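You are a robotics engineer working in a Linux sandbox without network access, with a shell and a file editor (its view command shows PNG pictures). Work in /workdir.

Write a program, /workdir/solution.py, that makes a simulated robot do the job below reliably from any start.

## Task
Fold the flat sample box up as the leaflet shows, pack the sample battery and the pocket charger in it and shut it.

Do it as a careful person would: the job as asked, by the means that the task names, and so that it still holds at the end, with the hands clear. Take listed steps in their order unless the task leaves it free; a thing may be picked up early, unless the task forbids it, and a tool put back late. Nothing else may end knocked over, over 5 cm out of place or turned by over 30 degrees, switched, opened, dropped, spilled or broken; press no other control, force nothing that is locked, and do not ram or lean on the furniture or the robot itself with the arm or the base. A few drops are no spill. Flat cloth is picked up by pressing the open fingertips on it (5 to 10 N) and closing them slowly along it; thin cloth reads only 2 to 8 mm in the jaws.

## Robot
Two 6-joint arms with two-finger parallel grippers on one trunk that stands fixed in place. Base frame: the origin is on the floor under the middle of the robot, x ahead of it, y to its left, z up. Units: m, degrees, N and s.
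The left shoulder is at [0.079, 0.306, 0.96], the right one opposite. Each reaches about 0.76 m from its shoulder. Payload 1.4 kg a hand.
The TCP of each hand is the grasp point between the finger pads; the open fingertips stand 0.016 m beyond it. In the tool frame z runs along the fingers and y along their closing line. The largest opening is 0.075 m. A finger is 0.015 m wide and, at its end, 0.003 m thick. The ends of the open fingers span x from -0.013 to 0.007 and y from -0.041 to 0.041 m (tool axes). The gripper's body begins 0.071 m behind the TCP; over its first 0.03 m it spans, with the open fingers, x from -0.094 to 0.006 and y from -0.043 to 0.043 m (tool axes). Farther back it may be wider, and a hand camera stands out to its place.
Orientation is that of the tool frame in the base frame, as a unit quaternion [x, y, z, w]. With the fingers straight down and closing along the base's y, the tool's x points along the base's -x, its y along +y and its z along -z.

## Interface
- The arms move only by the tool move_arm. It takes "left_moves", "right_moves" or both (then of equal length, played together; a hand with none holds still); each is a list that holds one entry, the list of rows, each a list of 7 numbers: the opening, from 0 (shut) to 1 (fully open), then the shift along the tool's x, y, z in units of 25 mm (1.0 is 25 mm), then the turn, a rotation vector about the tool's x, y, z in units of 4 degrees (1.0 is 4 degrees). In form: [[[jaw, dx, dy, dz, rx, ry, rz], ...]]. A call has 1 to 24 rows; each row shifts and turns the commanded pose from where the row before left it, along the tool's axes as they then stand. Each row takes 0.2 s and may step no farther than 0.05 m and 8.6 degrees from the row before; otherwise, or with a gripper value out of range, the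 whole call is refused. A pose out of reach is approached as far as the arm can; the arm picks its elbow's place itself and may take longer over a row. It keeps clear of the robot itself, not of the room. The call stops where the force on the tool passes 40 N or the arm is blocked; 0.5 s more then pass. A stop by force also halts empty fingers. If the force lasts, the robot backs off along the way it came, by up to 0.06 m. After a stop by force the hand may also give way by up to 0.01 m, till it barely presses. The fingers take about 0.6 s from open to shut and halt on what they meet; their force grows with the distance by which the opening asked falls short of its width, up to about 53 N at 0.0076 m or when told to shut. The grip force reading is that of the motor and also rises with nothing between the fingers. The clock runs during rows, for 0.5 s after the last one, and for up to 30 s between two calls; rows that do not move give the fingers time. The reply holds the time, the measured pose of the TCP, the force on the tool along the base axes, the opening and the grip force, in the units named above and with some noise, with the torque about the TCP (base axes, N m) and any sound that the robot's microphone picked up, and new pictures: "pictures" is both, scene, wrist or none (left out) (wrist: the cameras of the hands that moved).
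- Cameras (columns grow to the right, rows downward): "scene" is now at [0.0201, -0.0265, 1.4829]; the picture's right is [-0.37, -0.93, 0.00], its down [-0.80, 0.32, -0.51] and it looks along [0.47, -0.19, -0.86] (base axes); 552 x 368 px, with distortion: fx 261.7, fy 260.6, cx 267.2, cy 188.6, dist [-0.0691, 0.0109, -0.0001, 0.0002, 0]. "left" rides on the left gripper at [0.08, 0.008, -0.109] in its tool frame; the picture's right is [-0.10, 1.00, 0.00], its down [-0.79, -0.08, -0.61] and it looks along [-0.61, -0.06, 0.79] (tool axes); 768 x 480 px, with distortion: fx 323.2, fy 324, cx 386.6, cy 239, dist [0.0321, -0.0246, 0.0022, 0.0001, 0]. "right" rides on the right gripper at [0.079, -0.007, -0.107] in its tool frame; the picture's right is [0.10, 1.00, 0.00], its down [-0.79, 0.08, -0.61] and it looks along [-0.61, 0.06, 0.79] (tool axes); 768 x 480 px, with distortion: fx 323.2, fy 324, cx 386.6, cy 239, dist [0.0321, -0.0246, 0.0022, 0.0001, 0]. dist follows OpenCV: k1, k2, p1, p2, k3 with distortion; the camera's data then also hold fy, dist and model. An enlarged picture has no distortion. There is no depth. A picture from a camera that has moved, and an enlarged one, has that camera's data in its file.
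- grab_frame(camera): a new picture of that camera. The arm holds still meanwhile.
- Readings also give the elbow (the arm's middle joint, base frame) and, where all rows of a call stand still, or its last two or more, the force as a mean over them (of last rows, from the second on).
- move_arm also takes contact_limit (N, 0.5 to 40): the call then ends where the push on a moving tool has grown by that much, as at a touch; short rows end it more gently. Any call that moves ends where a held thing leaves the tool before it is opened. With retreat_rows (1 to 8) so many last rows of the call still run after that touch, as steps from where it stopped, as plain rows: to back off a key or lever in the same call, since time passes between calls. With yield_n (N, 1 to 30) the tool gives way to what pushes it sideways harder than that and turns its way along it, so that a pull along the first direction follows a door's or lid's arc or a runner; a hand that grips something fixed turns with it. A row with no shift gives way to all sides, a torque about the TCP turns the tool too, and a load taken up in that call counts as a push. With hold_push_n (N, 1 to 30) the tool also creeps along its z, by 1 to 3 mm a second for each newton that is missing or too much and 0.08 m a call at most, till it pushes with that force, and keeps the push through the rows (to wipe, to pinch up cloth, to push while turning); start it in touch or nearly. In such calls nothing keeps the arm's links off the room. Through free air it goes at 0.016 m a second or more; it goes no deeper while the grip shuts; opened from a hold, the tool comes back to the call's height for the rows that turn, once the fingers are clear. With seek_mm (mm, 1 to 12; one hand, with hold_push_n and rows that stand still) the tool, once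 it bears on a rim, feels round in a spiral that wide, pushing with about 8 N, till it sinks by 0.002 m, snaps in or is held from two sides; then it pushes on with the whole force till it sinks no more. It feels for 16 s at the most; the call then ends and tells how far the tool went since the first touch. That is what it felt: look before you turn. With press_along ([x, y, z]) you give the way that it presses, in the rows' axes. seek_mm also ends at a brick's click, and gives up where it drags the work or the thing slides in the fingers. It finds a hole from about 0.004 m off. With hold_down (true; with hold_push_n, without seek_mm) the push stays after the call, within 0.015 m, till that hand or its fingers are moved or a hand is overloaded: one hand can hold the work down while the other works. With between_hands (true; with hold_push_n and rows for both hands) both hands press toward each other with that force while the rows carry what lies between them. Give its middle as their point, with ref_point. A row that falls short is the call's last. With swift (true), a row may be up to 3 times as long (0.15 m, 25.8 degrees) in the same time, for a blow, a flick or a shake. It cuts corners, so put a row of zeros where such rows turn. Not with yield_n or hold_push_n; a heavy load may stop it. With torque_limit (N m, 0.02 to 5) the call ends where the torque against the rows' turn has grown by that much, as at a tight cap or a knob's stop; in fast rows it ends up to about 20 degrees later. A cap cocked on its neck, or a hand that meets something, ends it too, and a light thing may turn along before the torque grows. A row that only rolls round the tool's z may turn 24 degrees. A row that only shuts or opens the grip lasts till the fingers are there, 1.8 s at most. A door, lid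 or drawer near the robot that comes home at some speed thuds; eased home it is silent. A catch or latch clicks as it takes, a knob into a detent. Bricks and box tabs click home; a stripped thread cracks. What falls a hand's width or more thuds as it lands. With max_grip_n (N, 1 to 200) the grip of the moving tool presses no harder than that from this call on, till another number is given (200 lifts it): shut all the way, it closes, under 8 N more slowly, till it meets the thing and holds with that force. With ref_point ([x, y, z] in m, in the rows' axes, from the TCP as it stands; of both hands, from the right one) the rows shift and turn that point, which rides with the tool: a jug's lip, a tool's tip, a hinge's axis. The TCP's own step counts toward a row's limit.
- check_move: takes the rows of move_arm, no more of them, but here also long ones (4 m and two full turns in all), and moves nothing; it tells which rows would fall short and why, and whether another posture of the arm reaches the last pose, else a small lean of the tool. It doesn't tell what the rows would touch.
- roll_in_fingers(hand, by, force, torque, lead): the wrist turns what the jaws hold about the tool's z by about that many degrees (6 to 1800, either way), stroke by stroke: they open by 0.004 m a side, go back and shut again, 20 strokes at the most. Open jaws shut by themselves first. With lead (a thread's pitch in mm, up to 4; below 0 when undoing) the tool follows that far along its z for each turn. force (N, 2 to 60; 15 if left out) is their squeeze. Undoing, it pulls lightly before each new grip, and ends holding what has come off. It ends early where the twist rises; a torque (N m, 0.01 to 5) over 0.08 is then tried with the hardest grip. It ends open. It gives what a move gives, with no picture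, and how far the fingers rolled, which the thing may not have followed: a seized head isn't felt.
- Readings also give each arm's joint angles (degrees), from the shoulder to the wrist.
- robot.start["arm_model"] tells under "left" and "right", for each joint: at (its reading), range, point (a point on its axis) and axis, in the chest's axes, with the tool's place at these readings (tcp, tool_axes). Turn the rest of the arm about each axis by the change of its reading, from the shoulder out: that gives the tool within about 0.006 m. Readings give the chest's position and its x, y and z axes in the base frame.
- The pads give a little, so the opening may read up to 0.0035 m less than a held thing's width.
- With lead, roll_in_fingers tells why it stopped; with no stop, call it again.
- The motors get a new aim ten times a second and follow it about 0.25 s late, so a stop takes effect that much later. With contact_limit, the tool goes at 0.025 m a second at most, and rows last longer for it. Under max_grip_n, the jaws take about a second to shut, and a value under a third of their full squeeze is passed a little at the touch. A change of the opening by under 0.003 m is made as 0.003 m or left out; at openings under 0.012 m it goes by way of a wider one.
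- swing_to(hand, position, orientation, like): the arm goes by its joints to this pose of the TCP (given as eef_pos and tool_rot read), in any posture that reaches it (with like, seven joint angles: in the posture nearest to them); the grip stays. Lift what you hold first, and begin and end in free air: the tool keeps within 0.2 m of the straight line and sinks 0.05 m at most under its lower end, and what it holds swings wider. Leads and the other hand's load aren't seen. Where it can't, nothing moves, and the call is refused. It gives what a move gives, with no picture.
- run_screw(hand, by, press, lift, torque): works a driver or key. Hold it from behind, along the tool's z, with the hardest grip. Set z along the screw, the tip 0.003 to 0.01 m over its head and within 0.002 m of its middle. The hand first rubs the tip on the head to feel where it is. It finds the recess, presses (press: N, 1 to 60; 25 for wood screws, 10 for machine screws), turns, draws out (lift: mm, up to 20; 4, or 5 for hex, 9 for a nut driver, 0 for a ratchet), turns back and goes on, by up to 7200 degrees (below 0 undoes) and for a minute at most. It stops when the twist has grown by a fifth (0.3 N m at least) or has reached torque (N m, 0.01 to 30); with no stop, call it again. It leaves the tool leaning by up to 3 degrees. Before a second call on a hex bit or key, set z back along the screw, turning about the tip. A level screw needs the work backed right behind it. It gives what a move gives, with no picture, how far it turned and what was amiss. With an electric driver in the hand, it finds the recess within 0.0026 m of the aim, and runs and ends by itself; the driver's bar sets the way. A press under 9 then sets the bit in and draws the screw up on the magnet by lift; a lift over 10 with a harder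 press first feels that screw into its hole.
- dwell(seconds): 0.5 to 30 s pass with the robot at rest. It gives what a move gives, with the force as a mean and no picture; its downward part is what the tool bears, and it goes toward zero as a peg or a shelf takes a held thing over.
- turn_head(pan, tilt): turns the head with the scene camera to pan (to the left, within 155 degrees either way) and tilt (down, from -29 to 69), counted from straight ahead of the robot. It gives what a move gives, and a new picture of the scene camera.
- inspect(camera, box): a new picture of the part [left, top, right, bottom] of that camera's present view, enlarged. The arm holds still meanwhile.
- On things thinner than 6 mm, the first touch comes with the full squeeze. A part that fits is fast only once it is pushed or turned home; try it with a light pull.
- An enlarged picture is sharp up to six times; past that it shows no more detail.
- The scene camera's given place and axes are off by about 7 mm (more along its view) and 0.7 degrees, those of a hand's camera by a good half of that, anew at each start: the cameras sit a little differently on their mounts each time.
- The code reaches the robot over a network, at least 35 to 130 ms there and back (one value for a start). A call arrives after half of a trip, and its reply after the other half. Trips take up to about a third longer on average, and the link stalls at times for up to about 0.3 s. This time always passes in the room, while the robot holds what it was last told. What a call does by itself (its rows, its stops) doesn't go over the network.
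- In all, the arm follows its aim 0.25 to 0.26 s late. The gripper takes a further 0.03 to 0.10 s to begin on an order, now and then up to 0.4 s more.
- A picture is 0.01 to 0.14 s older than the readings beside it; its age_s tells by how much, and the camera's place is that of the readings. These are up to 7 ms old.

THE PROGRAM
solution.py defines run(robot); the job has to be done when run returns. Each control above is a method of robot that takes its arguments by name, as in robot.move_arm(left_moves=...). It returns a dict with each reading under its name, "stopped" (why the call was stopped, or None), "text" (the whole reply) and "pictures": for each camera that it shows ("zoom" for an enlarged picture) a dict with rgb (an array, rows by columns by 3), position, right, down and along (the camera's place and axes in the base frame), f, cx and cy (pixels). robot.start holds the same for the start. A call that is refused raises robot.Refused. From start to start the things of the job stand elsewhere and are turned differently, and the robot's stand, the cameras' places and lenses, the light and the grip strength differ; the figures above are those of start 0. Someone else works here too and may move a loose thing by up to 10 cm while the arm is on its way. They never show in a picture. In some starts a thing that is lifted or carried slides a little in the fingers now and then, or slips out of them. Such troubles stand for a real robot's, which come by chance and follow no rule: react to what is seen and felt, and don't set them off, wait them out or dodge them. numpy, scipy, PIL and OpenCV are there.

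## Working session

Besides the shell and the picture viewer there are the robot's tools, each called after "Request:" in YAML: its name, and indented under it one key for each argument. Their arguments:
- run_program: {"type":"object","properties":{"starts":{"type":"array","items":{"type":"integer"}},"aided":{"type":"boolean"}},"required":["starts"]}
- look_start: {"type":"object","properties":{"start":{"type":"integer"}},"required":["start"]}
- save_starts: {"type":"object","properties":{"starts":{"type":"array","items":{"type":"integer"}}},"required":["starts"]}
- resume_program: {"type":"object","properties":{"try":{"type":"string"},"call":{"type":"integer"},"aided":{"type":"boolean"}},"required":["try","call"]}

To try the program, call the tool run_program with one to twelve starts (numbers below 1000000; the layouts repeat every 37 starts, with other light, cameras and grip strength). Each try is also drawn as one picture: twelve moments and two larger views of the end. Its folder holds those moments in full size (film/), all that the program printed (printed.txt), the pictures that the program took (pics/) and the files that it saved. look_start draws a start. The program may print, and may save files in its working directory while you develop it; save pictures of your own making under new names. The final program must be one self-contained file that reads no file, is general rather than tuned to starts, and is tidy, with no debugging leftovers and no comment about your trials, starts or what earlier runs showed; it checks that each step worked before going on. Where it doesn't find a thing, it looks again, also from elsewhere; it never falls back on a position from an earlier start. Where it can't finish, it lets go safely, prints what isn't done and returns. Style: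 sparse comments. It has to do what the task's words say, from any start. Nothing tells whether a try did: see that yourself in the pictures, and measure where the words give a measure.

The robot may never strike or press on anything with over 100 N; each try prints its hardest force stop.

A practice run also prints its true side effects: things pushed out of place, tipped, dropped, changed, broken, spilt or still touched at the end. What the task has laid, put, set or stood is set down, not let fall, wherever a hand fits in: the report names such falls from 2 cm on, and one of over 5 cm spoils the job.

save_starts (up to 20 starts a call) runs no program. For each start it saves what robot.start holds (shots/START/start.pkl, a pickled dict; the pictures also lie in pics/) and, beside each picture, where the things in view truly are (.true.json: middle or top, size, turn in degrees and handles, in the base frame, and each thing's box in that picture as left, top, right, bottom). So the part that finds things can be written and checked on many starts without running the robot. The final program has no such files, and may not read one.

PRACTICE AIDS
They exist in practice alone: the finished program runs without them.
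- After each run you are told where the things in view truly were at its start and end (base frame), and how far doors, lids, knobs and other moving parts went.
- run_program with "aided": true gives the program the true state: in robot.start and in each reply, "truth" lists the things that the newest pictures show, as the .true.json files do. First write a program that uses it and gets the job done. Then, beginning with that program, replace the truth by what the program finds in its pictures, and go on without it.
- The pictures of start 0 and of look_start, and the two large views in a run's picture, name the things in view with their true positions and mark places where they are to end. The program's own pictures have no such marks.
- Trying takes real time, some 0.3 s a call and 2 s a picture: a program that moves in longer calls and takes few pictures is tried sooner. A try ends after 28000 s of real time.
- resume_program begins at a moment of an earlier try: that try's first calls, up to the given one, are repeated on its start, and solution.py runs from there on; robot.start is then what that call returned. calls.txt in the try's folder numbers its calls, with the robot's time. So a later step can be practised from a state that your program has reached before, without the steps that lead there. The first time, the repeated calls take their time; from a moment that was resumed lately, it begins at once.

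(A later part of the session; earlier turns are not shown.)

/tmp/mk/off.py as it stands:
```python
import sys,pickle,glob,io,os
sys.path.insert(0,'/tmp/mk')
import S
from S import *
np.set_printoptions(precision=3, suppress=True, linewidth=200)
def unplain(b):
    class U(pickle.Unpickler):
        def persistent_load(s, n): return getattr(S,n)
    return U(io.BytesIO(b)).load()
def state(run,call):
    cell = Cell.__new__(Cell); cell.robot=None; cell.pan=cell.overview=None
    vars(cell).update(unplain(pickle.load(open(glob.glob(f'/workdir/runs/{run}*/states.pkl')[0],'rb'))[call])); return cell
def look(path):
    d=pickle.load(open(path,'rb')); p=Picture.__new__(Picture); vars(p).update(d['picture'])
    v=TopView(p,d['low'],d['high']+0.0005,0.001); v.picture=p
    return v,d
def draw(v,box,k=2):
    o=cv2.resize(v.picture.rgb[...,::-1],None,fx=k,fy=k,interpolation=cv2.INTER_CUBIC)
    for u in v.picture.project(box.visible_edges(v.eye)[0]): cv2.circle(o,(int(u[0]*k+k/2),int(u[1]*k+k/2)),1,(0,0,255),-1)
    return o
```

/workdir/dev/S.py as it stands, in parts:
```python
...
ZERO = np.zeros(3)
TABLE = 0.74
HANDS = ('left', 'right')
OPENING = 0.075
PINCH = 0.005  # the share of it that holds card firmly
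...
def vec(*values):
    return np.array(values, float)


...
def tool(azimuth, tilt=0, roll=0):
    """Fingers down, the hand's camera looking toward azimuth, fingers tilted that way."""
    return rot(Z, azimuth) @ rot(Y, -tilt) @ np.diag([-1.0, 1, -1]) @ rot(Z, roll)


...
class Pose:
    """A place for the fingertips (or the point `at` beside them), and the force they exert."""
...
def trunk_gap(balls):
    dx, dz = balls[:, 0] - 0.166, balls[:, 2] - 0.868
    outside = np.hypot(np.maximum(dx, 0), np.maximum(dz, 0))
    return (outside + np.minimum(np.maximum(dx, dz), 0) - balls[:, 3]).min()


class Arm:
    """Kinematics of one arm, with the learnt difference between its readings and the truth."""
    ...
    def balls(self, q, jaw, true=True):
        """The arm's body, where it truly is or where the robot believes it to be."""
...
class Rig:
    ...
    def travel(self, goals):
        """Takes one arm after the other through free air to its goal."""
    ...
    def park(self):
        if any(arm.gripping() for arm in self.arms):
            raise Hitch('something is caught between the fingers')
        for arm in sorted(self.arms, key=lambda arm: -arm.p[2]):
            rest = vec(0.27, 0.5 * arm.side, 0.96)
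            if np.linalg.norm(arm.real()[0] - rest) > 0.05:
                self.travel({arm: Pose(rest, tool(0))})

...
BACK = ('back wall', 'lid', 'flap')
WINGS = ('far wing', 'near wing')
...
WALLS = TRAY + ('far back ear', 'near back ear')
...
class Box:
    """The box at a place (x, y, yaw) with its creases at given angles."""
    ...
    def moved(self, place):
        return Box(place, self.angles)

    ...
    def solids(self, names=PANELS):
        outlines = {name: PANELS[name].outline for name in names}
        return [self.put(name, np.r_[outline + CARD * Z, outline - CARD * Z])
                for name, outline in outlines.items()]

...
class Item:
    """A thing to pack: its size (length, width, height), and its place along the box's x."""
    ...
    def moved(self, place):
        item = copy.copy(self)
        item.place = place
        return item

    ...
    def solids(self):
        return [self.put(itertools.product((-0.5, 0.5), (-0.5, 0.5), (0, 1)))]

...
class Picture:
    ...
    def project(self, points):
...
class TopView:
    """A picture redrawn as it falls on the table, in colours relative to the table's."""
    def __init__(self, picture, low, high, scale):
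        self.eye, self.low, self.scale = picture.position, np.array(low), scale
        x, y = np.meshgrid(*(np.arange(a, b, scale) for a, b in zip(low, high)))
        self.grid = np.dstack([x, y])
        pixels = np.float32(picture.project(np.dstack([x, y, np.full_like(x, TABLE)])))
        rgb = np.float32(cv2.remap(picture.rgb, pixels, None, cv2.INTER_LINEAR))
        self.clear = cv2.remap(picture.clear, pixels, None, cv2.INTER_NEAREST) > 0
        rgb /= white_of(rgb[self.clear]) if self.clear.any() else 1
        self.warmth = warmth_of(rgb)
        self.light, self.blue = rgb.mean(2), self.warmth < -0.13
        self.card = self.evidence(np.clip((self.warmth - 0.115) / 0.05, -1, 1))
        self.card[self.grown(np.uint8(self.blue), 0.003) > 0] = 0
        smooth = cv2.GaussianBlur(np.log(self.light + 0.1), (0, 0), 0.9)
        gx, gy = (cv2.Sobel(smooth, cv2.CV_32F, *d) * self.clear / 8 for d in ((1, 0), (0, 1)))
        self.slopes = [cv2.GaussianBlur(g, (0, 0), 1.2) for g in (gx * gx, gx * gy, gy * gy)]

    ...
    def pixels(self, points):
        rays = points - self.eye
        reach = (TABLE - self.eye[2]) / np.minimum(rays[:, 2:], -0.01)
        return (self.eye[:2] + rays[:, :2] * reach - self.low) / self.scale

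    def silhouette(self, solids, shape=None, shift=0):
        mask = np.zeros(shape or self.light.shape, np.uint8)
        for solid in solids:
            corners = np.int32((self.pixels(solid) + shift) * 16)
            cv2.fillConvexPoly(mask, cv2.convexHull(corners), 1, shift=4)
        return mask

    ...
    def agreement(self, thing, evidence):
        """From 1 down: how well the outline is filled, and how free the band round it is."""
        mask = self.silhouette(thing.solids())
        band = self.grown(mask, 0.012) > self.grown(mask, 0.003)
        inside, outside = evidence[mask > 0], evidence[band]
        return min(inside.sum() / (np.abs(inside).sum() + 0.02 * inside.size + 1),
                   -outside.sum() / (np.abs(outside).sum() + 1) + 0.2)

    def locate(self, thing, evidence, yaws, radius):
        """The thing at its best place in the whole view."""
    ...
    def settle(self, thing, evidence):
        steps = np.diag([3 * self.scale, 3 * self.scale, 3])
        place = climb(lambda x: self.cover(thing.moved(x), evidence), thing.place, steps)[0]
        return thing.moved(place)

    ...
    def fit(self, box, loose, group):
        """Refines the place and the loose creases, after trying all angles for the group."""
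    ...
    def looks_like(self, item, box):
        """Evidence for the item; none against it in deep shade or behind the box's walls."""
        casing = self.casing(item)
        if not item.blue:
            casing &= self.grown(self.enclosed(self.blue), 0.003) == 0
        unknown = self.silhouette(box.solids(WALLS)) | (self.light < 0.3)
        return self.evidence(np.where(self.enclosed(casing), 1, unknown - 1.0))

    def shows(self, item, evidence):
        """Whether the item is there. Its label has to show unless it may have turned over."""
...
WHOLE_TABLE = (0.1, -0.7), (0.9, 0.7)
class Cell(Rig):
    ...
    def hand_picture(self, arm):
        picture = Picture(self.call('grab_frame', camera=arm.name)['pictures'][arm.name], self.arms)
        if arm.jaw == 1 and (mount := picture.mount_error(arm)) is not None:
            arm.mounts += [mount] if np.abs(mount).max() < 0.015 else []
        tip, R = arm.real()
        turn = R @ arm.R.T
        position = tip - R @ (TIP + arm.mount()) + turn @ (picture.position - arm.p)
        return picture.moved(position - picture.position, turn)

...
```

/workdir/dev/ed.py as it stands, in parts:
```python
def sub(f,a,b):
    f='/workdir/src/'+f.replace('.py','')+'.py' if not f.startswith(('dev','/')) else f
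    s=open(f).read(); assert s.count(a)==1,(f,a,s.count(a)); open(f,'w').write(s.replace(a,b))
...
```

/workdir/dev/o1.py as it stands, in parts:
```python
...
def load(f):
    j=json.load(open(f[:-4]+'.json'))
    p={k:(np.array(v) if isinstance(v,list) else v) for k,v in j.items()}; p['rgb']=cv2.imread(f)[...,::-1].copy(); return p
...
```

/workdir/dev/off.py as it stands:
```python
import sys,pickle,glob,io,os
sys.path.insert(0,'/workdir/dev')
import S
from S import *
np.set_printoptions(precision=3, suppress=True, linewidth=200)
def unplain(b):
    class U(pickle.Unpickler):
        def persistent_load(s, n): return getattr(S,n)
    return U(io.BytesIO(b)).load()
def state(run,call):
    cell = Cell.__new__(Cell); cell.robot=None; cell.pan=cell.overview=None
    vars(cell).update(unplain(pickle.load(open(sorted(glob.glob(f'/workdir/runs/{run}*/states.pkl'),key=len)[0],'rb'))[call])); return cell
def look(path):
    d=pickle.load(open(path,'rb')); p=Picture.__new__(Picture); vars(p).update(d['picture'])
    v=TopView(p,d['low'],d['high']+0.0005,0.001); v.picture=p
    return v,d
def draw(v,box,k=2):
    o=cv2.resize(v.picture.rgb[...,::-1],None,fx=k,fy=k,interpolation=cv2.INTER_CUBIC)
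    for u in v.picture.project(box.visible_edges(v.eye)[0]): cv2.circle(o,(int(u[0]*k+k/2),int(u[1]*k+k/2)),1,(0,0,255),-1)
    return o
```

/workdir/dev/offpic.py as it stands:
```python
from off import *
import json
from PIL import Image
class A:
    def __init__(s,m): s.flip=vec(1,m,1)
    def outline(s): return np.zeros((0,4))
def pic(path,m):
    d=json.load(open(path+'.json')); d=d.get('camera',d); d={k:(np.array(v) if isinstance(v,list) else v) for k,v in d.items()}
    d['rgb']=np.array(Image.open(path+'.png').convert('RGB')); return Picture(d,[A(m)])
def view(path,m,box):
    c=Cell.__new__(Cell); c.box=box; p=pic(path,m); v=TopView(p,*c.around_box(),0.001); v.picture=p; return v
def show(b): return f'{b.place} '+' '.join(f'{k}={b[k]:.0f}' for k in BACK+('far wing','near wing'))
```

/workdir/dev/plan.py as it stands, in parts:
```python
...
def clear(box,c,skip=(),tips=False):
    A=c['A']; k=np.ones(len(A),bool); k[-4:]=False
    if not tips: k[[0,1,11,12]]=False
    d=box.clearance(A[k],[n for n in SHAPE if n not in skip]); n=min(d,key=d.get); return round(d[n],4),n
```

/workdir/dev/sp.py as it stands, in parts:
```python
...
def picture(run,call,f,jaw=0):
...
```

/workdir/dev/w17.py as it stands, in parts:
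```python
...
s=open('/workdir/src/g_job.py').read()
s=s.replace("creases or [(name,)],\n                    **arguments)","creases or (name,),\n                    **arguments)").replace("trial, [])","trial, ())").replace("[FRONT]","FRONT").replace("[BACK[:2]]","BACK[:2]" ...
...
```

```bash
cd /workdir && cat src/b_rig.py src/c_box.py
```

```text
def arms_gap(body, other):
    return min(gap(body[0], other[0]) - 0.004, gap(body[1], other[1]) - 0.01)


def room(body, other, obstacles):
    """How far an arm is from the other arm, the trunk and the obstacles."""
    return min(arms_gap(body, other), trunk_gap(body[1]) - 0.01,
               gap(body[0][SOLID], obstacles) + 0.005)


class Rig:
    """Moves the arms through true poses. Left and right swap when the world is mirrored."""

    def __init__(self, robot):
        self.robot, self.clicks = robot, 0
        self.left, self.right = self.arms = [Arm(robot.start, name) for name in HANDS]

    def obstacles(self):
        return np.zeros((1, 4))

    def other(self, arm):
        return self.right if arm is self.left else self.left

    def call(self, control, **arguments):
        try:
            reply = getattr(self.robot, control)(**arguments)
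        except self.robot.Refused as refusal:
            raise Hitch(str(refusal))
        if 'left_eef_pos' in reply:
            for arm in self.arms:
                arm.read(reply)
        self.clicks += str(reply.get('heard')).count('click')
        return reply

    def wait(self, seconds):
        self.call('dwell', seconds=seconds)

    def legs(self, arm, way, q=None):
        jaw = arm.jaw
        for pose in way:
            q, miss = arm.solve(pose.tip, pose.R, q)
            if miss > 0.02:
                raise Hitch('a pose is out of reach')
            jaw = jaw if pose.jaw is None else pose.jaw
            yield q, arm.loaded(q, pose), jaw

    def rows(self, ways, step, turn):
        """The rows of each arm, each with the aim and command that it leaves behind."""
        length = max(map(len, ways.values()))
        legs = [self.legs(arm, way + way[-1:] * (length - len(way)), arm.aim)
                for arm, way in ways.items()]
        rows, now = {arm: [] for arm in ways}, {arm: arm.command for arm in ways}
        for leg in zip(*legs):
            moves = {}
            for arm, (q, command, jaw) in zip(ways, leg):
                (p, R), (goal, S) = now[arm], arm.fk(command)[:2]
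                moves[arm] = q, jaw, goal - p, logm(R.T @ S)
            count = 1 + int(max(max(np.linalg.norm(shift) / step,
                                    np.degrees(np.linalg.norm(spin)) / turn)
                                for _, _, shift, spin in moves.values()))
            for arm, (q, jaw, shift, spin) in moves.items():
                for _ in range(count):
                    p, R = now[arm]
                    row = np.r_[jaw, R.T @ shift * arm.flip / 0.025 / count,
                                np.degrees(spin) * arm.flip * arm.flip[1] / 4 / count]
                    now[arm] = p + shift / count, R @ expm(spin / count)
                    rows[arm].append((row.tolist(), q, now[arm]))
        return rows

    def go(self, ways, step=0.02, turn=8, **options):
        """Plays a list of poses for each arm in ways, pose by pose together."""
        rows = self.rows(ways, step, turn)
        for first in range(0, max(map(len, rows.values())), 24):
            played = {arm: rows[arm][first:first + 24] for arm in rows}
            moves = {arm.name + '_moves': [[row for row, *_ in played[arm]]] for arm in rows}
            reply = self.call('move_arm', **moves, **options)
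            trouble = None
            for arm in rows:
                row, arm.aim, arm.command = played[arm][-1]
                arm.jaw = row[0]
                short = [reply[key] for key in reply if key.startswith(arm.name + ' hand')]
                if short or reply['stopped']:
                    arm.aim, arm.command = arm.q, (arm.p, arm.R)
                    trouble = reply['stopped'] or short[0]
            if trouble:
                raise Hitch(trouble)

    def arrive(self, goals):
        """Leads the commands on till the fingertips have been drawn level with their goals."""
        leads = dict.fromkeys(goals, ZERO)
        for _ in range(4):
            lags = {arm: arm.lag(pose) * [1, 1, 0] for arm, pose in goals.items()}
            if max(map(np.linalg.norm, lags.values())) < 0.002:
                break
            leads = {arm: leads[arm] + lags[arm].clip(-0.012, 0.012) for arm in goals}
            self.go({arm: [pose.but(leads[arm], force=pose.force)] * 2
                     for arm, pose in goals.items()})

    def track(self, ways, patience=1, ignored=ZERO):
        """Plays the poses one by one, with extra force where the fingers lag; gives that force."""
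        extra = dict.fromkeys(ways, ZERO)
        for poses in zip(*ways.values()):
            goals = dict(zip(ways, poses))
            for _ in range(patience):
                self.go({arm: [pose.but(force=pose.force + extra[arm])]
                         for arm, pose in goals.items()}, **GENTLY)
                lags = [lag - (lag @ ignored) * ignored for lag in map(Arm.lag, ways, poses)]
                for arm, lag in zip(ways, lags):
                    extra[arm] = np.clip(extra[arm] + 200 * lag, -5, 5)
                if np.abs(lags).max() < 0.005:
                    break
        return extra

    def expect(self, arm, pose):
        if np.linalg.norm(arm.lag(pose)) > 0.016:
            raise Hitch('the fingers are off their mark')

    def route(self, arm, goal, jaw):
        """A path of the joints to goal, with detours where the direct one is tight."""
        other, obstacles, random = self.other(arm), self.obstacles(), np.random.default_rng(0)
        other = other.body(other.aim, other.jaw)

        def space(q):
            body = arm.body(q, jaw)
            lowest = (body[0][SOLID, 2] - body[0][SOLID, 3]).min()
            return min(room(body, other, obstacles), lowest - TABLE + 0.005, 0.1 * (q[2] - BENT))

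        def shifted(q, shift):
            tip, R = arm.real(q)
            return arm.solve(tip + shift, R, q)[0]

        def astray(q):
            return shifted(q, random.normal(vec(0, 0.04 * arm.side, 0.06), 0.04))

        def detours():
            yield []
            for up in np.outer((0.04, 0.08, 0.12, 0.16), Z):
                for shares in ((0.5,), (0.3, 0.85), (0.15, 0.7), (0, 1)):
                    yield [shifted(arm.aim + u * (goal - arm.aim), up) for u in shares]
            for _ in range(60):
                a, b = astray(arm.aim), astray(goal)
                yield [a, b]
                yield [a, np.clip(random.normal(astray((a + b) / 2), 0.15), *arm.limits), b]

        def points(via, step):
            path = [arm.aim, *via, goal]
            return [a + (b - a) * u for a, b in zip(path, path[1:]) for u in
                    np.linspace(0, 1, int(np.abs(b - a) @ [5, 5, 4, 2.5, 2, 1] / step) + 2)[1:]]

        ends = [(arm.real(q)[0], space(q)) for q in (arm.aim, goal)]
        best, best_slack = [], -1
        for via in detours():
            slack = 1
            for q in points(via, 0.25)[:-1]:
                tip = arm.real(q)[0]
                wanted = min(there + 0.15 * np.linalg.norm(tip - end) for end, there in ends)
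                slack = min(slack, space(q) - min(0.025, wanted - 0.002))
                if slack < best_slack:
                    break
            if slack > best_slack:
                best, best_slack = via, slack
            if slack >= 0:
                break
        return points(best, 0.8)

    def travel(self, goals):
        """Takes one arm after the other through free air to its goal."""
        for arm, pose in goals.items():
            q, miss = arm.solve(pose.tip, pose.R)
            if miss > 0.02:
                raise Hitch('a pose is out of reach')
            jaw = arm.jaw if pose.jaw is None else pose.jaw
            path = self.route(arm, q, max(jaw, arm.jaw))
            self.go({arm: [Pose(*arm.real(q), jaw) for q in path]}, step=0.048, turn=8.5)

    def park(self):
        if any(arm.gripping() for arm in self.arms):
            raise Hitch('something is caught between the fingers')
        for arm in sorted(self.arms, key=lambda arm: -arm.p[2]):
            rest = vec(0.27, 0.5 * arm.side, 0.96)
            if np.linalg.norm(arm.real()[0] - rest) > 0.05:
                self.travel({arm: Pose(rest, tool(0))})

    def reset_commands(self):
        """Makes the robot's commanded poses the ones that are kept here."""
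        for arm in self.arms:
            arm.aim, arm.command = arm.q, arm.fk(arm.q)[:2]
            p, R = arm.command
            orientation = Rotation.from_matrix(R * np.outer(arm.flip, arm.flip)).as_quat()
            self.call('swing_to', hand=arm.name, position=(p * arm.flip).tolist(),
                      orientation=orientation.tolist(), like=arm.joints.tolist())

    def set_down(self, arm):
        tip, R = arm.real()
        for z in np.arange(tip[2], TABLE - 0.015, -0.01):
            self.go({arm: [Pose(vec(*tip[:2], z), R)]})
            if arm.felt()[2] < -5:
                break

    def let_go(self):
        """Sets down and opens what is gripped, and backs low hands off along their fingers."""
        for arm in sorted(self.arms, key=lambda arm: -arm.p[2]):
            if arm.laden():
                with contextlib.suppress(Hitch):
                    self.set_down(arm)
            tip, R = arm.real()
            if tip[2] < TABLE + 0.2 or arm.gripping():
                jaw = min(1, arm.width / OPENING + 0.25) if arm.width > 0.001 else 0
                here, back = Pose(tip, R, jaw), -0.04 * R[:, 2]
                ways = [[here.but(shift)] for shift in (back, back + 0.03 * Z)
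                        if arm.solve(tip + shift, R, arm.q)[0][2] > BENT]
                arm.aim = arm.q
                for way in [[Pose(tip, R)] * 3 + [here] * 3] + ways:
                    with contextlib.suppress(Hitch):
                        self.go({arm: way}, max_grip_n=200)
Panel = collections.namedtuple('Panel', 'parent hinge axis outline')
CARD = 0.0015  # half the card's thickness
FRONT = ('front wall', 'wall top', 'inner wall')
BACK = ('back wall', 'lid', 'flap')
WINGS = ('far wing', 'near wing')
TRAY = FRONT + ('far side', 'near side', 'far front ear', 'near front ear')
WALLS = TRAY + ('far back ear', 'near back ear')


def part(kind, sx):
    return ('far ' if sx > 0 else 'near ') + kind


def lineage(name):
    return [name] + lineage(PANELS[name].parent) if name != 'floor' else []


def cut_panels():
    """The flat blank about the middle of its floor: x to the far side, y to the lid."""
    panels = {}

    def add(name, parent, outward, corners):
        outline = np.c_[cv2.convexHull(np.float32(corners))[:, 0], np.zeros(len(corners))] / 1e3
        hinge = outward * (outline @ outward).min()
        panels[name] = Panel(parent, hinge, cross(outward, Z), outline)

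    for name, parent, (y0, y1), (x0, x1) in (
            ('floor', None, (-66.5, 66.5), (86.5, 86.5)),
            ('front wall', 'floor', (-66.5, -124.7), (88, 88)),
            ('wall top', 'front wall', (-124.7, -131.6), (86.5, 86.5)),
            ('inner wall', 'wall top', (-131.6, -189.2), (83.7, 81.2)),
            ('back wall', 'floor', (66.5, 124.4), (86.3, 86.3)),
            ('lid', 'back wall', (124.4, 247.5), (82.4, 82.4)),
            ('flap', 'lid', (247.5, 297.8), (76.8, 65.4))):
        add(name, parent, Y * np.sign(y1), [(x0, y0), (x1, y1), (-x1, y1), (-x0, y0)])
    side = np.array([(86.5, -63.3), (144.5, -63.3), (144.5, 63.3), (86.5, 63.3)])
    ear = np.array([(90, 63.3), (142.8, 63.3), (142.8, 104), (133, 124), (90, 124)])
    wing = np.array([(82, 132), (91.5, 133.5), (103, 142), (115.5, 158), (131, 185), (131, 222),
                     (82, 241)])
    for sx in (1, -1):
        add(part('side', sx), 'floor', X * sx, side * [sx, 1])
        add(part('front ear', sx), part('side', sx), -Y, ear * [sx, -1])
        add(part('back ear', sx), part('side', sx), Y, ear * [sx, 1])
        add(part('wing', sx), 'lid', X * sx, wing * [sx, 1])
    return panels


def edge_samples(outline, step, trim):
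    """Points along an anticlockwise outline, their outward normals and the lengths they cover."""
    samples = []
    for a, b in zip(outline, np.roll(outline, -1, 0)):
        length = np.linalg.norm(b - a)
        if length > 0.009:
            count, along = max(2, int(length / step)), (b - a) / length
            samples += [(a + along * u, cross(along, Z), length / count)
                        for u in np.linspace(trim, length - trim, count)]
    return [np.array(column) for column in zip(*samples)]


def area_samples(outline, step=0.016):
    low, high = outline.min(0), outline.max(0)
    xs, ys = (np.linspace(a, b, int((b - a) / step) + 2) for a, b in zip(low[:2], high[:2]))
    polygon = np.float32(outline[:, :2])
    return np.array([(x, y, 0) for x in xs for y in ys
                     if cv2.pointPolygonTest(polygon, (x, y), True) > -0.003])


PANELS = cut_panels()
EDGES = {name: edge_samples(panel.outline, 0.009, 0.004) for name, panel in PANELS.items()}
AREAS = {name: area_samples(panel.outline) for name, panel in PANELS.items()}
HALF_OUTLINE = np.array([
    (32, -189.2), (34, -192.4), (62, -192.4), (64, -189.2), (81.2, -189.2), (83.7, -131.6),
    (88, -126.5), (90, -124), (133, -124), (142.8, -104), (142.8, -64.3), (144.5, -64.3),
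    (144.5, 64.3), (142.8, 64.3), (142.8, 104), (133, 124), (90, 124), (86.3, 125.6), (82.4, 132),
    (91.5, 133.5), (103, 142), (115.5, 158), (131, 185), (131, 222), (82.4, 241), (82.4, 248.7),
    (76.8, 248.7), (65.4, 297.8)]) @ np.eye(3)[:2] / 1e3
OUTLINE = edge_samples(np.r_[HALF_OUTLINE, HALF_OUTLINE[::-1] * [-1, 1, 1]], 0.004, 0.003)


class Box:
    """The box at a place (x, y, yaw) with its creases at given angles."""

    def __init__(self, place, angles=()):
        self.place, self.B = np.array(place, float), rot(Z, place[2])
        self.angles = {**dict.fromkeys(PANELS, 0.0), **dict(angles)}
        self.frames = {None: (self.B, vec(*place[:2], TABLE + CARD))}

    def __getitem__(self, name):
        return self.angles[name]

    def moved(self, place):
        return Box(place, self.angles)

    def bent(self, names, *angles):
        names = [names] if isinstance(names, str) else names
        return Box(self.place, {**self.angles, **dict(zip(names, angles))})

    def bend_to(self, other):
        return sum(abs(other[name] - self[name]) for name in PANELS)

    def frame(self, name):
        if name not in self.frames:
            panel = PANELS[name]
            R, origin = self.frame(panel.parent)
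            S = R @ rot(panel.axis, self[name]) if self[name] else R
            self.frames[name] = S, origin + (R - S) @ panel.hinge
        return self.frames[name]

    def axes(self, name):
        return self.frame(name)[0].T

    def put(self, name, points):
        R, origin = self.frame(name)
        return origin + points @ R.T

    def at(self, name, x, y, z=0):
        return self.put(name, vec(x, y, z))

    def local(self, points):
        return (points - self.at('floor', 0, 0)) @ self.B

    def cloud(self, names=PANELS):
        points = np.concatenate([self.put(name, AREAS[name]) for name in names])
        return np.c_[points, np.zeros(len(points))]

    def solids(self, names=PANELS):
        outlines = {name: PANELS[name].outline for name in names}
        return [self.put(name, np.r_[outline + CARD * Z, outline - CARD * Z])
                for name, outline in outlines.items()]

    def visible_edges(self, eye):
        """Points on the panels' edges that no other panel hides, with a step along each edge."""
        points = np.concatenate([self.put(name, EDGES[name][0]) for name in PANELS])
        steps = np.concatenate([cross(Z, normal) * length[:, None] @ self.axes(name)
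                                for name, (_, normal, length) in EDGES.items()])
        seen = np.ones(len(points), bool)
        for name, (rim, normal, _) in EDGES.items():
            R, origin = self.frame(name)
            local, viewer = (points - origin) @ R, (eye - origin) @ R
            behind = np.flatnonzero(local[:, 2] * np.sign(viewer[2]) < -0.002)
            local = local[behind]
            hits = local + (viewer - local) * local[:, 2:] / (local[:, 2:] - viewer[2])
            seen[behind[(hits @ normal.T < (rim * normal).sum(1)).all(1)]] = False
        return points[seen], steps[seen]


class Item:
    """A thing to pack: its size (length, width, height), and its place along the box's x."""

    def __init__(self, name, size, blue, berth):
        self.name, self.size, self.blue, self.berth = name, vec(*size), blue, berth
        self.place, self.lifted, self.fallen, self.packed = None, False, False, False

    def moved(self, place):
        item = copy.copy(self)
        item.place = place
        return item

    def postures(self):
        """Flat, and after a fall also on its edge."""
        flat, on_edge = copy.copy(self), copy.copy(self)
        flat.size = np.sort(self.size)[::-1]
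        on_edge.size = flat.size[[0, 2, 1]]
        return [flat, on_edge] if self.fallen else [flat]

    def on_edge(self):
        return self.size[2] > self.size[1]

    def near(self, other, distance):
        return other is not None and np.linalg.norm((other.place - self.place)[:2]) < distance

    def in_berth(self, box):
        return self.moved(vec(*box.at('floor', self.berth, 0.004)[:2], box.place[2] + 90))

    def put(self, fractions):
        fractions = np.array(list(fractions))
        return vec(*self.place[:2], TABLE) + fractions * self.size @ rot(Z, self.place[2]).T

    def top(self):
        return self.put([(0, 0, 1)])[0]

    def solids(self):
        return [self.put(itertools.product((-0.5, 0.5), (-0.5, 0.5), (0, 1)))]

    def cloud(self):
        points = self.put(itertools.product(np.linspace(-0.5, 0.5, 5), (-0.5, 0, 0.5), [1]))
        return np.c_[points, np.zeros(len(points))]
```

```bash
cd /workdir && W=420 dev/pc 103_start32 317 353 363 377 388 403 417 430 436 446 448 556
```

```text
['363_zoom.png', '401_zoom.png', '412_zoom.png', '427_zoom.png', '438_zoom.png', '454_zoom.png', '469_zoom.png', '482_zoom.png', '488_zoom.png', '499_zoom.png', '501_zoom.png', '609_right.png']
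```

View /workdir/pics/s.png

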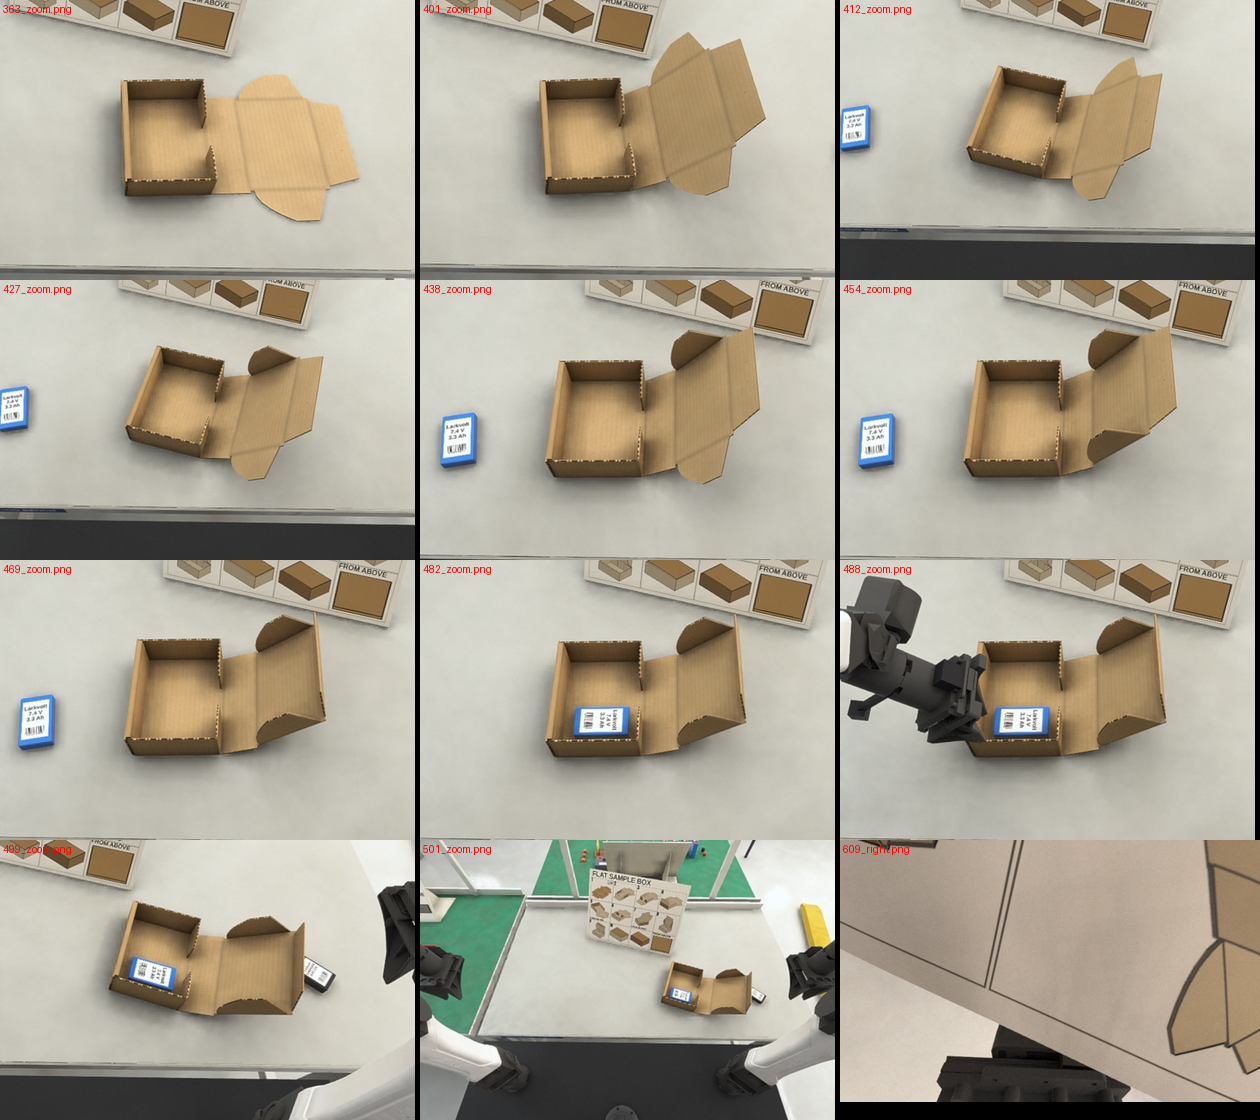

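```bash
cd /workdir && sed -n '545,570p' runs/103_start32/calls.txt | cut -c1-220; W=420 dev/pc 103_start32 447 449 450 451 463 464 469 470 553 554 567 568; cat runs/103_start32/pics/609_right.json
```

```text
545 1124.4 s inspect
546 1124.6 s inspect
547 1126.4 s turn_head
548 1126.6 s inspect
549 1126.8 s inspect
550 1127.0 s inspect
551 1127.2 s inspect
552 1129.5 s move_arm
553 1129.7 s grab_frame
554 1129.8 s grab_frame
555 1137.2 s move_arm
556 1137.3 s grab_frame
557 1140.9 s move_arm
558 1143.7 s move_arm
559 1148.5 s move_arm
560 1149.6 s move_arm
561 1150.6 s move_arm
562 1151.6 s move_arm
563 1152.6 s move_arm
564 1154.6 s move_arm
565 1156.9 s move_arm
566 1160.9 s move_arm
567 1162.3 s turn_head
568 1162.4 s inspect
569 1162.6 s inspect
570 1162.8 s inspect
['500_zoom.png', '502_zoom.png', '503_zoom.png', '504_zoom.png', '516_left.png', '517_left.png', '522_right.png', '523_right.png', '606_left.png', '607_left.png', '620_scene.png', '621_zoom.png']
{"position": [0.6566, -0.1951, 0.9267], "right": [0.7247, 0.2088, 0.6567], "down": [-0.2774, -0.784, 0.5554], "along": [0.6308, -0.5847, -0.5102], "f": 323.2, "cx": 386.6, "cy": 239.0, "fy": 324.0, "dist": [0.0321, -0.0246, 0.0022, 0.0001, 0], "model": "radial", "age_s": 0.075}
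```

View /workdir/pics/s.png

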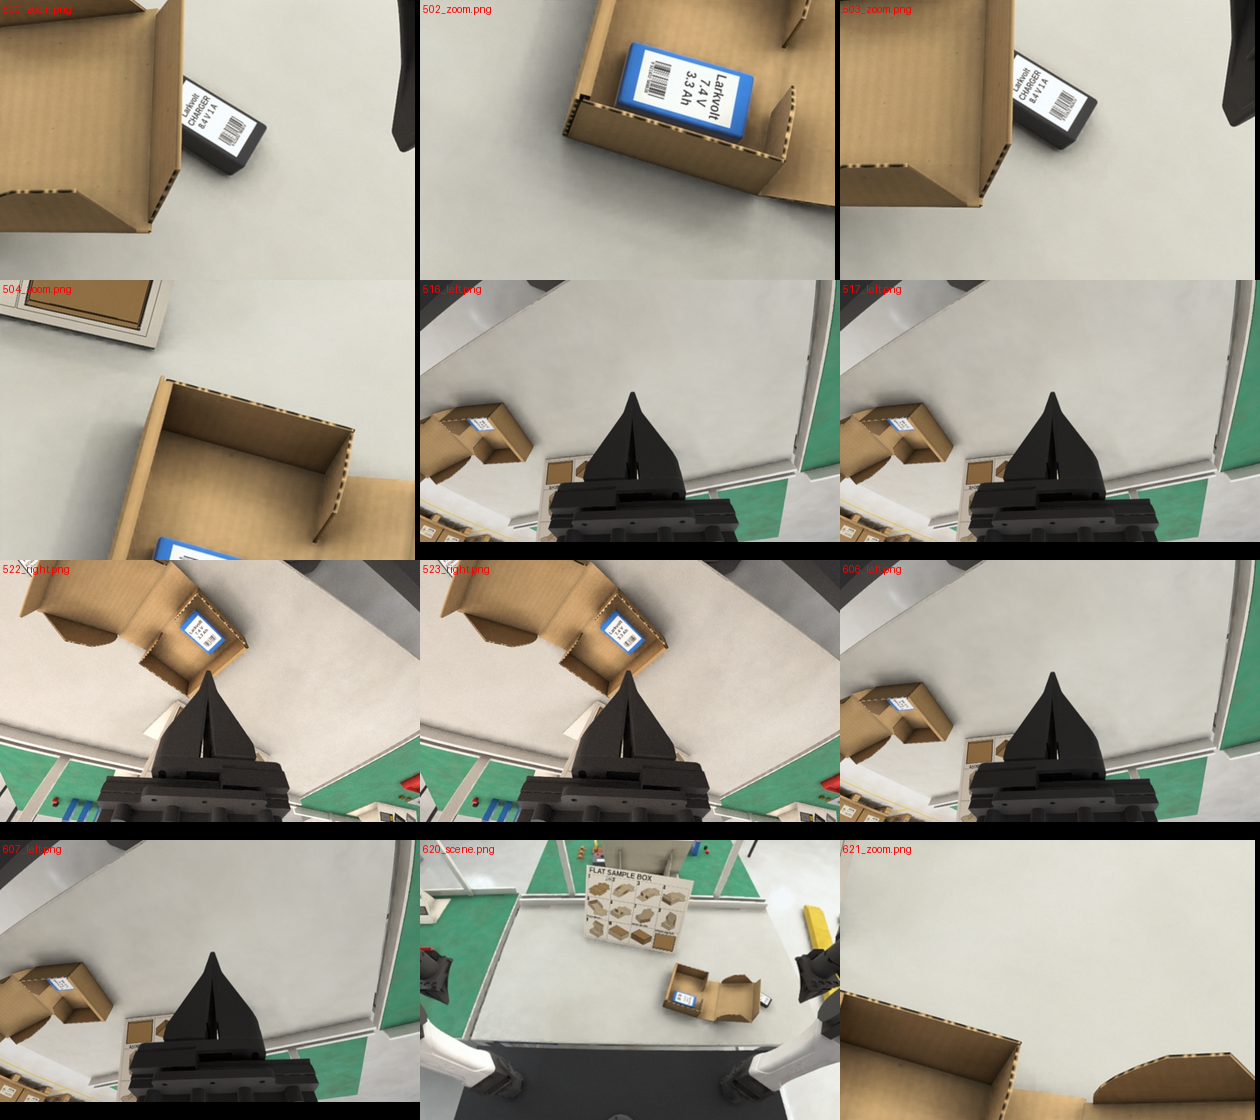

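```bash
cd /workdir && cat > dev/f32.py <<'E'
from offpic import *
d='/workdir/runs/103_start32/pics/'
ang={**{k:90 for k in WALLS},'wall top':81,'inner wall':98,'back wall':25,'lid':20,'flap':55,'far wing':85,'near wing':85}
box=Box((0.413,0.241,19),ang)
v=view(d+'499_zoom',-1,box); box=v.fit(box,set(BACK+WINGS),BACK); print(show(box),v.agreement(box,v.card))
pickle.dump((box.place,box.angles),open('/workdir/dev/box32.pkl','wb'))
item=Item('charger', (0.068, 0.044, 0.018), False, 0.036)
out=[]
for name in ('500_zoom','503_zoom'):
    p=pic(d+name,-1); c=vec(0.386,0.541); v=TopView(p,c-0.1,c+0.1,0.0015); ev=v.looks_like(item,box)
    f=v.settle(v.locate(item.moved(vec(*c,0)),ev,range(0,180,10),0.08),ev)
    print(name,f.place,v.shows(f,ev),v.agreement(f,ev))
    o=np.uint8(127+127*ev)[...,None].repeat(3,2); cv2.drawContours(o,cv2.findContours(v.silhouette(f.solids()),0,1)[0],-1,(0,0,255)); out.append(cv2.resize(o,(350,350),interpolation=0))
p=pic(d+'606_left',-1); v=TopView(p,*WHOLE_TABLE,0.004); ev=v.looks_like(item,box)
o=np.uint8(127+127*ev)[...,None].repeat(3,2); out.append(o)
o=cv2.remap(p.rgb,np.float32(p.project(np.dstack([v.grid,np.full(ev.shape,TABLE)]))),None,1)[...,::-1]; out.append(o)
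cv2.imwrite('/workdir/pics/s.png',np.hstack(out))
E
cd dev && python3 f32.py; cat mock.py | head -80
```

```text
[ 0.413  0.239 18.438] back wall=13 lid=29 flap=59 far wing=90 near wing=92 0.88125235
500_zoom [ 0.379  0.549 18.5  ] False 0.35609737
503_zoom [  0.379   0.539 143.   ] False 0.37468013
"""kinematic mock: python3 mock.py SEED... ; seed<20 = true layout, else shuffled. env DIST=1 disturbs"""
from off import *
import json,time,traceback
V=int(os.environ.get('V',0))
class W: pass
def say(*a):
    W.notes.append(' '.join(map(str,a)))
    if V: print('   ',W.notes[-1])
def truth(k):
    t={x['name']:x for x in json.load(open(f'/workdir/shots/{k}/pics/000_scene.true.json'))['things']}
    return t
TR={k:truth(k) for k in range(20)}
def wrapf(owner,name):
    def deco(f):
        old=getattr(owner,name); setattr(owner,name,lambda *a,**k:f(old,*a,**k))
    return deco
def who():
    return '<'.join([f.name for f in traceback.extract_stack()[-3:-12:-1] if f.name not in('<lambda>','_','attempt','work','go','act')][:4])
@wrapf(S.Rig,'go')
def _(old,s,ways,step=0.02,turn=8,**o):
    rows=s.rows(ways,step,turn); W.h=getattr(W,'h',0)+sum(np.abs([r[0] for r in v]).sum() for v in rows.values()); w=who(); W.t+=0.2*max(map(len,rows.values()))+0.6
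    free=w.startswith('travel'); obs=s.obstacles() if s.table else None; worst={}
    for i in range(max(map(len,rows.values()))):
        for arm in rows:
            row,q,cmd=rows[arm][i]; qc,miss=arm.ik(*cmd,arm.qc); arm.qc=qc; arm.jaw=row[0]; arm.aim=q; arm.command=cmd
            held=[it for it in W.items if np.linalg.norm(arm.real(q)[0][:2]-it.place[:2])<0.02 and arm.real(q)[0][2]<TABLE+.012] if 'max_grip_n' in o and row[0]==0 and o['max_grip_n']<100 else []
            if held: arm.held=held[0]
            if row[0]>0 and arm.held: arm.held.place=vec(*arm.real(q)[0][:2],W.box.place[2]+90); arm.held=None
            arm.width=arm.held.size[1] if arm.held else row[0]*OPENING
            b=arm.balls(qc,arm.jaw,False); o_=s.other(arm)
            c={'reach':0.003-miss,'trunk':trunk_gap(b)-0.002,'arms':gap(b,o_.balls(o_.qc,o_.jaw,False))}
            t=arm.balls(qc)[SOLID] if 0 else arm.balls(qc,arm.jaw)[SOLID]
            if obs is not None:
                c['leaflet']=gap(t,s.table.wall)+.005
                if free and not (W.box['lid']>60 and s.box['lid']<60): c['things']=gap(t,obs)+0.004; c['table']=(t[:,2]-t[:,3]).min()-TABLE
                else:
                    loose=[it.cloud() for it in s.placed_items() if not any(x in w for x in('carry','slide','nudge','draw')) and not in_box(s,it)]
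                    if loose: c['item']=gap(t,np.concatenate(loose))
            for k,v in c.items():
                if v<worst.get((k,arm.name),0): worst[k,arm.name]=v
    for arm in rows: arm.q=arm.aim; arm.p,arm.R=arm.fk(arm.q)[:2]
    if worst: say('!!',w,{k:round(v*1e3) for k,v in worst.items()},'box',s.box and s.box.place)
@wrapf(S.Rig,'wait')
def _(old,s,t): W.t+=t
S.Cell.feel_card=lambda s,a:None
S.Cell.expect=lambda s,a,p:None
S.Cell.face=lambda s,p:None
S.Rig.reset_commands=lambda s:None
def see(s,*g): s.box=W.box; s.clicks=W.clicks
S.Cell.see=see
def disturb(kind,thing):
    if W.dist and W.dist[0]==kind:
        W.dist[1]-=1
        if W.dist[1]<0:
            W.dist=None
            for _ in range(200):
                a=W.r.uniform(0,6.3); new=thing.moved(thing.place+(W.r.uniform(.04,.1)*np.cos(a),W.r.uniform(.04,.1)*np.sin(a),W.r.uniform(-20,20)))
                rest=np.concatenate([t.cloud() for t in [W.box]+W.items if t is not thing and not (kind=='box' and in_box(W.cell,t))]+[W.cell.table.wall[W.cell.table.wall[:,2]<TABLE+.01]])
                if new.place[0]>W.cell.table.edge+.05 and distances(new.cloud(),rest).min()>.015: break
            say('disturbed',kind,thing.place,'->',new.place)
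            if kind=='box': shift_box(new.place)
            else: thing.place=new.place
def approach(s,goals):
    s.travel(goals); disturb('box',W.box)
    if (np.abs(W.box.place-s.box.place)>(.008,.008,4)).any(): raise Hitch('the box has moved')
S.Cell.approach=approach
def sight(s,arm,pose): s.approach({arm:pose}); arm.sightings+=1
S.Cell.sight=sight
def spot(s,item,arm=None,radius=.1):
    t=next(i for i in W.items if i.name==item.name)
    if arm: disturb('item',t)
    return item.moved(t.place.copy())
S.Cell.spot=spot
def find(s,item): item.place=s.spot(item).place
S.Cell.find=find
@wrapf(S.Hitch,'__init__')
def _(old,s,*a): say('!! HITCH',a,who())
def shift_box(place):
    new=W.box.moved(place)
    for it in W.items:
```

View /workdir/pics/s.png

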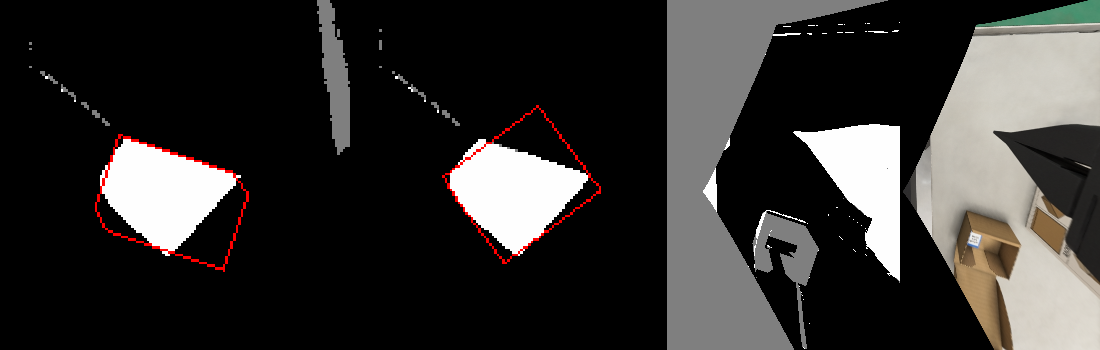

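```bash
cd /workdir && cat > dev/f32b.py <<'E'
from offpic import *
st=pickle.load(open('/workdir/shots/0/start.pkl','rb'))
arms=[Arm(st,n) for n in HANDS]; out=[]
for name,f,w in (('left','606_left',0),('right','522_right',0),('left',None,0.075)):
    for a in arms: a.width=w
    p=Picture(st['pictures'][name],arms)
    rgb=np.array(Image.open(f'/workdir/runs/103_start32/pics/{f}.png').convert('RGB')) if f else p.rgb.copy()
    rgb[p.clear==0,0]=255; out.append(cv2.resize(rgb[...,::-1],None,fx=.6,fy=.6))
cv2.imwrite('/workdir/pics/s.png',np.hstack(out))
E
cd dev && python3 f32b.py
```

```text
(no output)
```

View /workdir/pics/s.png

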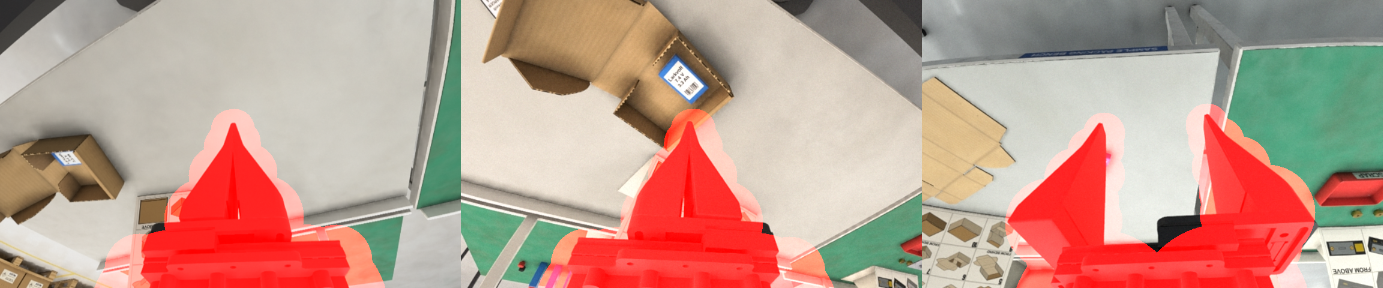

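```bash
cd /workdir && cat dev/ed.py && python3 - <<'E'
import sys; sys.path.insert(0,'dev')
from ed import *
sub('a_arm','''TABLE = 0.74
''','''TABLE = 0.74
CHEST = np.array([0.166, 0, 0.868])  # a point on its upper front edge
''')
sub('a_arm','''    dx, dz = balls[:, 0] - 0.166, balls[:, 2] - 0.868
''','''    dx, _, dz = (balls[:, :3] - CHEST).T
''')
sub('d_sight','''        self.clear = cv2.remap(picture.clear, pixels, None, cv2.INTER_NEAREST) > 0
''','''        self.clear = cv2.remap(picture.clear, pixels, None, cv2.INTER_NEAREST) > 0
        self.clear &= x > low[0] + self.pixels(CHEST[None])[0, 0] * scale + 0.008
''')
sub('d_sight','''        """Evidence for the item; none against it in deep shade or behind the box's walls."""''','''        """Evidence for the item; none against it in deep shade or behind raised card."""''')
sub('d_sight','''        unknown = self.silhouette(box.solids(WALLS)) | (self.light < 0.3)
''','''        raised = [solid for solid in box.solids() if solid[:, 2].max() > TABLE + 0.025]
        unknown = self.silhouette(raised) | (self.light < 0.3)
''')
sub('e_cell','''        if arm.jaw == 1 and (mount''','''        picture.clear[320:, 192:576] = 0  # the gripper's body
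        if arm.jaw == 1 and (mount''')
sub('e_cell','''        for arm in self.arms:
            self.travel({arm: Pose(vec(0.33, 0.24 * arm.side, 0.99), tool(-20 * arm.side), 0)})
            yield arm
            self.park()
''','''        for x, y, turn in ((0.33, 0.24, -20), (0.29, 0.54, -10), (0.42, 0.54, 0)):
            for arm in self.arms:
                self.travel({arm: Pose(vec(x, y * arm.side, 0.99), tool(turn * arm.side), 0)})
                yield arm
                self.park()
''')
E
./build; cd dev; python3 f32.py; ls /workdir/shots | wc -l; ls /workdir/shots | tr '\n' ' '; ls /workdir/shots/0 /workdir/shots/0/pics
```

```text
def sub(f,a,b):
    f='/workdir/src/'+f.replace('.py','')+'.py' if not f.startswith(('dev','/')) else f
    s=open(f).read(); assert s.count(a)==1,(f,a,s.count(a)); open(f,'w').write(s.replace(a,b))
def swap(f,name,new):
    import re
    f='/workdir/src/'+f.replace('.py','')+'.py'; s=open(f).read()
    m=re.search(r'^( *)(def|class) '+name+r'\b.*?(?=\n\n\1?\S|\n\n\n|\Z)',s,re.S|re.M); ind=m.group(1)
    e=re.compile(r'\n\n+(?= {0,%d}\S)|\n*\Z'%len(ind)).search(s,m.start()); open(f,'w').write(s[:m.start()]+new.strip('\n')+s[e.start():])
[ 0.413  0.239 18.438] back wall=13 lid=29 flap=59 far wing=90 near wing=92 0.88125235
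500_zoom [  0.379   0.533 132.625] True 0.9238311
503_zoom [  0.379   0.533 131.875] True 0.9424949
160
0 1 10 11 12 13 14 15 16 17 18 19 2 3 37 370 371 372 373 374 375 376 377 378 379 38 380 381 382 383 384 385 386 387 388 389 39 390 391 392 393 394 395 396 397 398 399 4 40 407 408 409 41 410 411 412 413 414 415 416 417 418 419 42 420 421 422 423 424 425 426 427 428 429 43 430 431 432 433 434 435 436 44 444 445 446 447 448 449 45 450 451 452 453 454 455 456 457 458 459 46 460 461 462 463 464 465 466 467 468 469 47 470 471 472 473 48 481 482 483 484 485 486 487 488 489 49 490 491 492 493 494 495 496 497 498 499 5 50 500 501 502 503 504 505 506 507 508 509 51 510 52 53 54 55 56 6 7 8 9 /workdir/shots/0:
pics
start.pkl

/workdir/shots/0/pics:
000_left.json
000_left.png
000_left.true.json
000_right.json
000_right.png
000_right.true.json
000_scene.json
000_scene.png
000_scene.true.json
```

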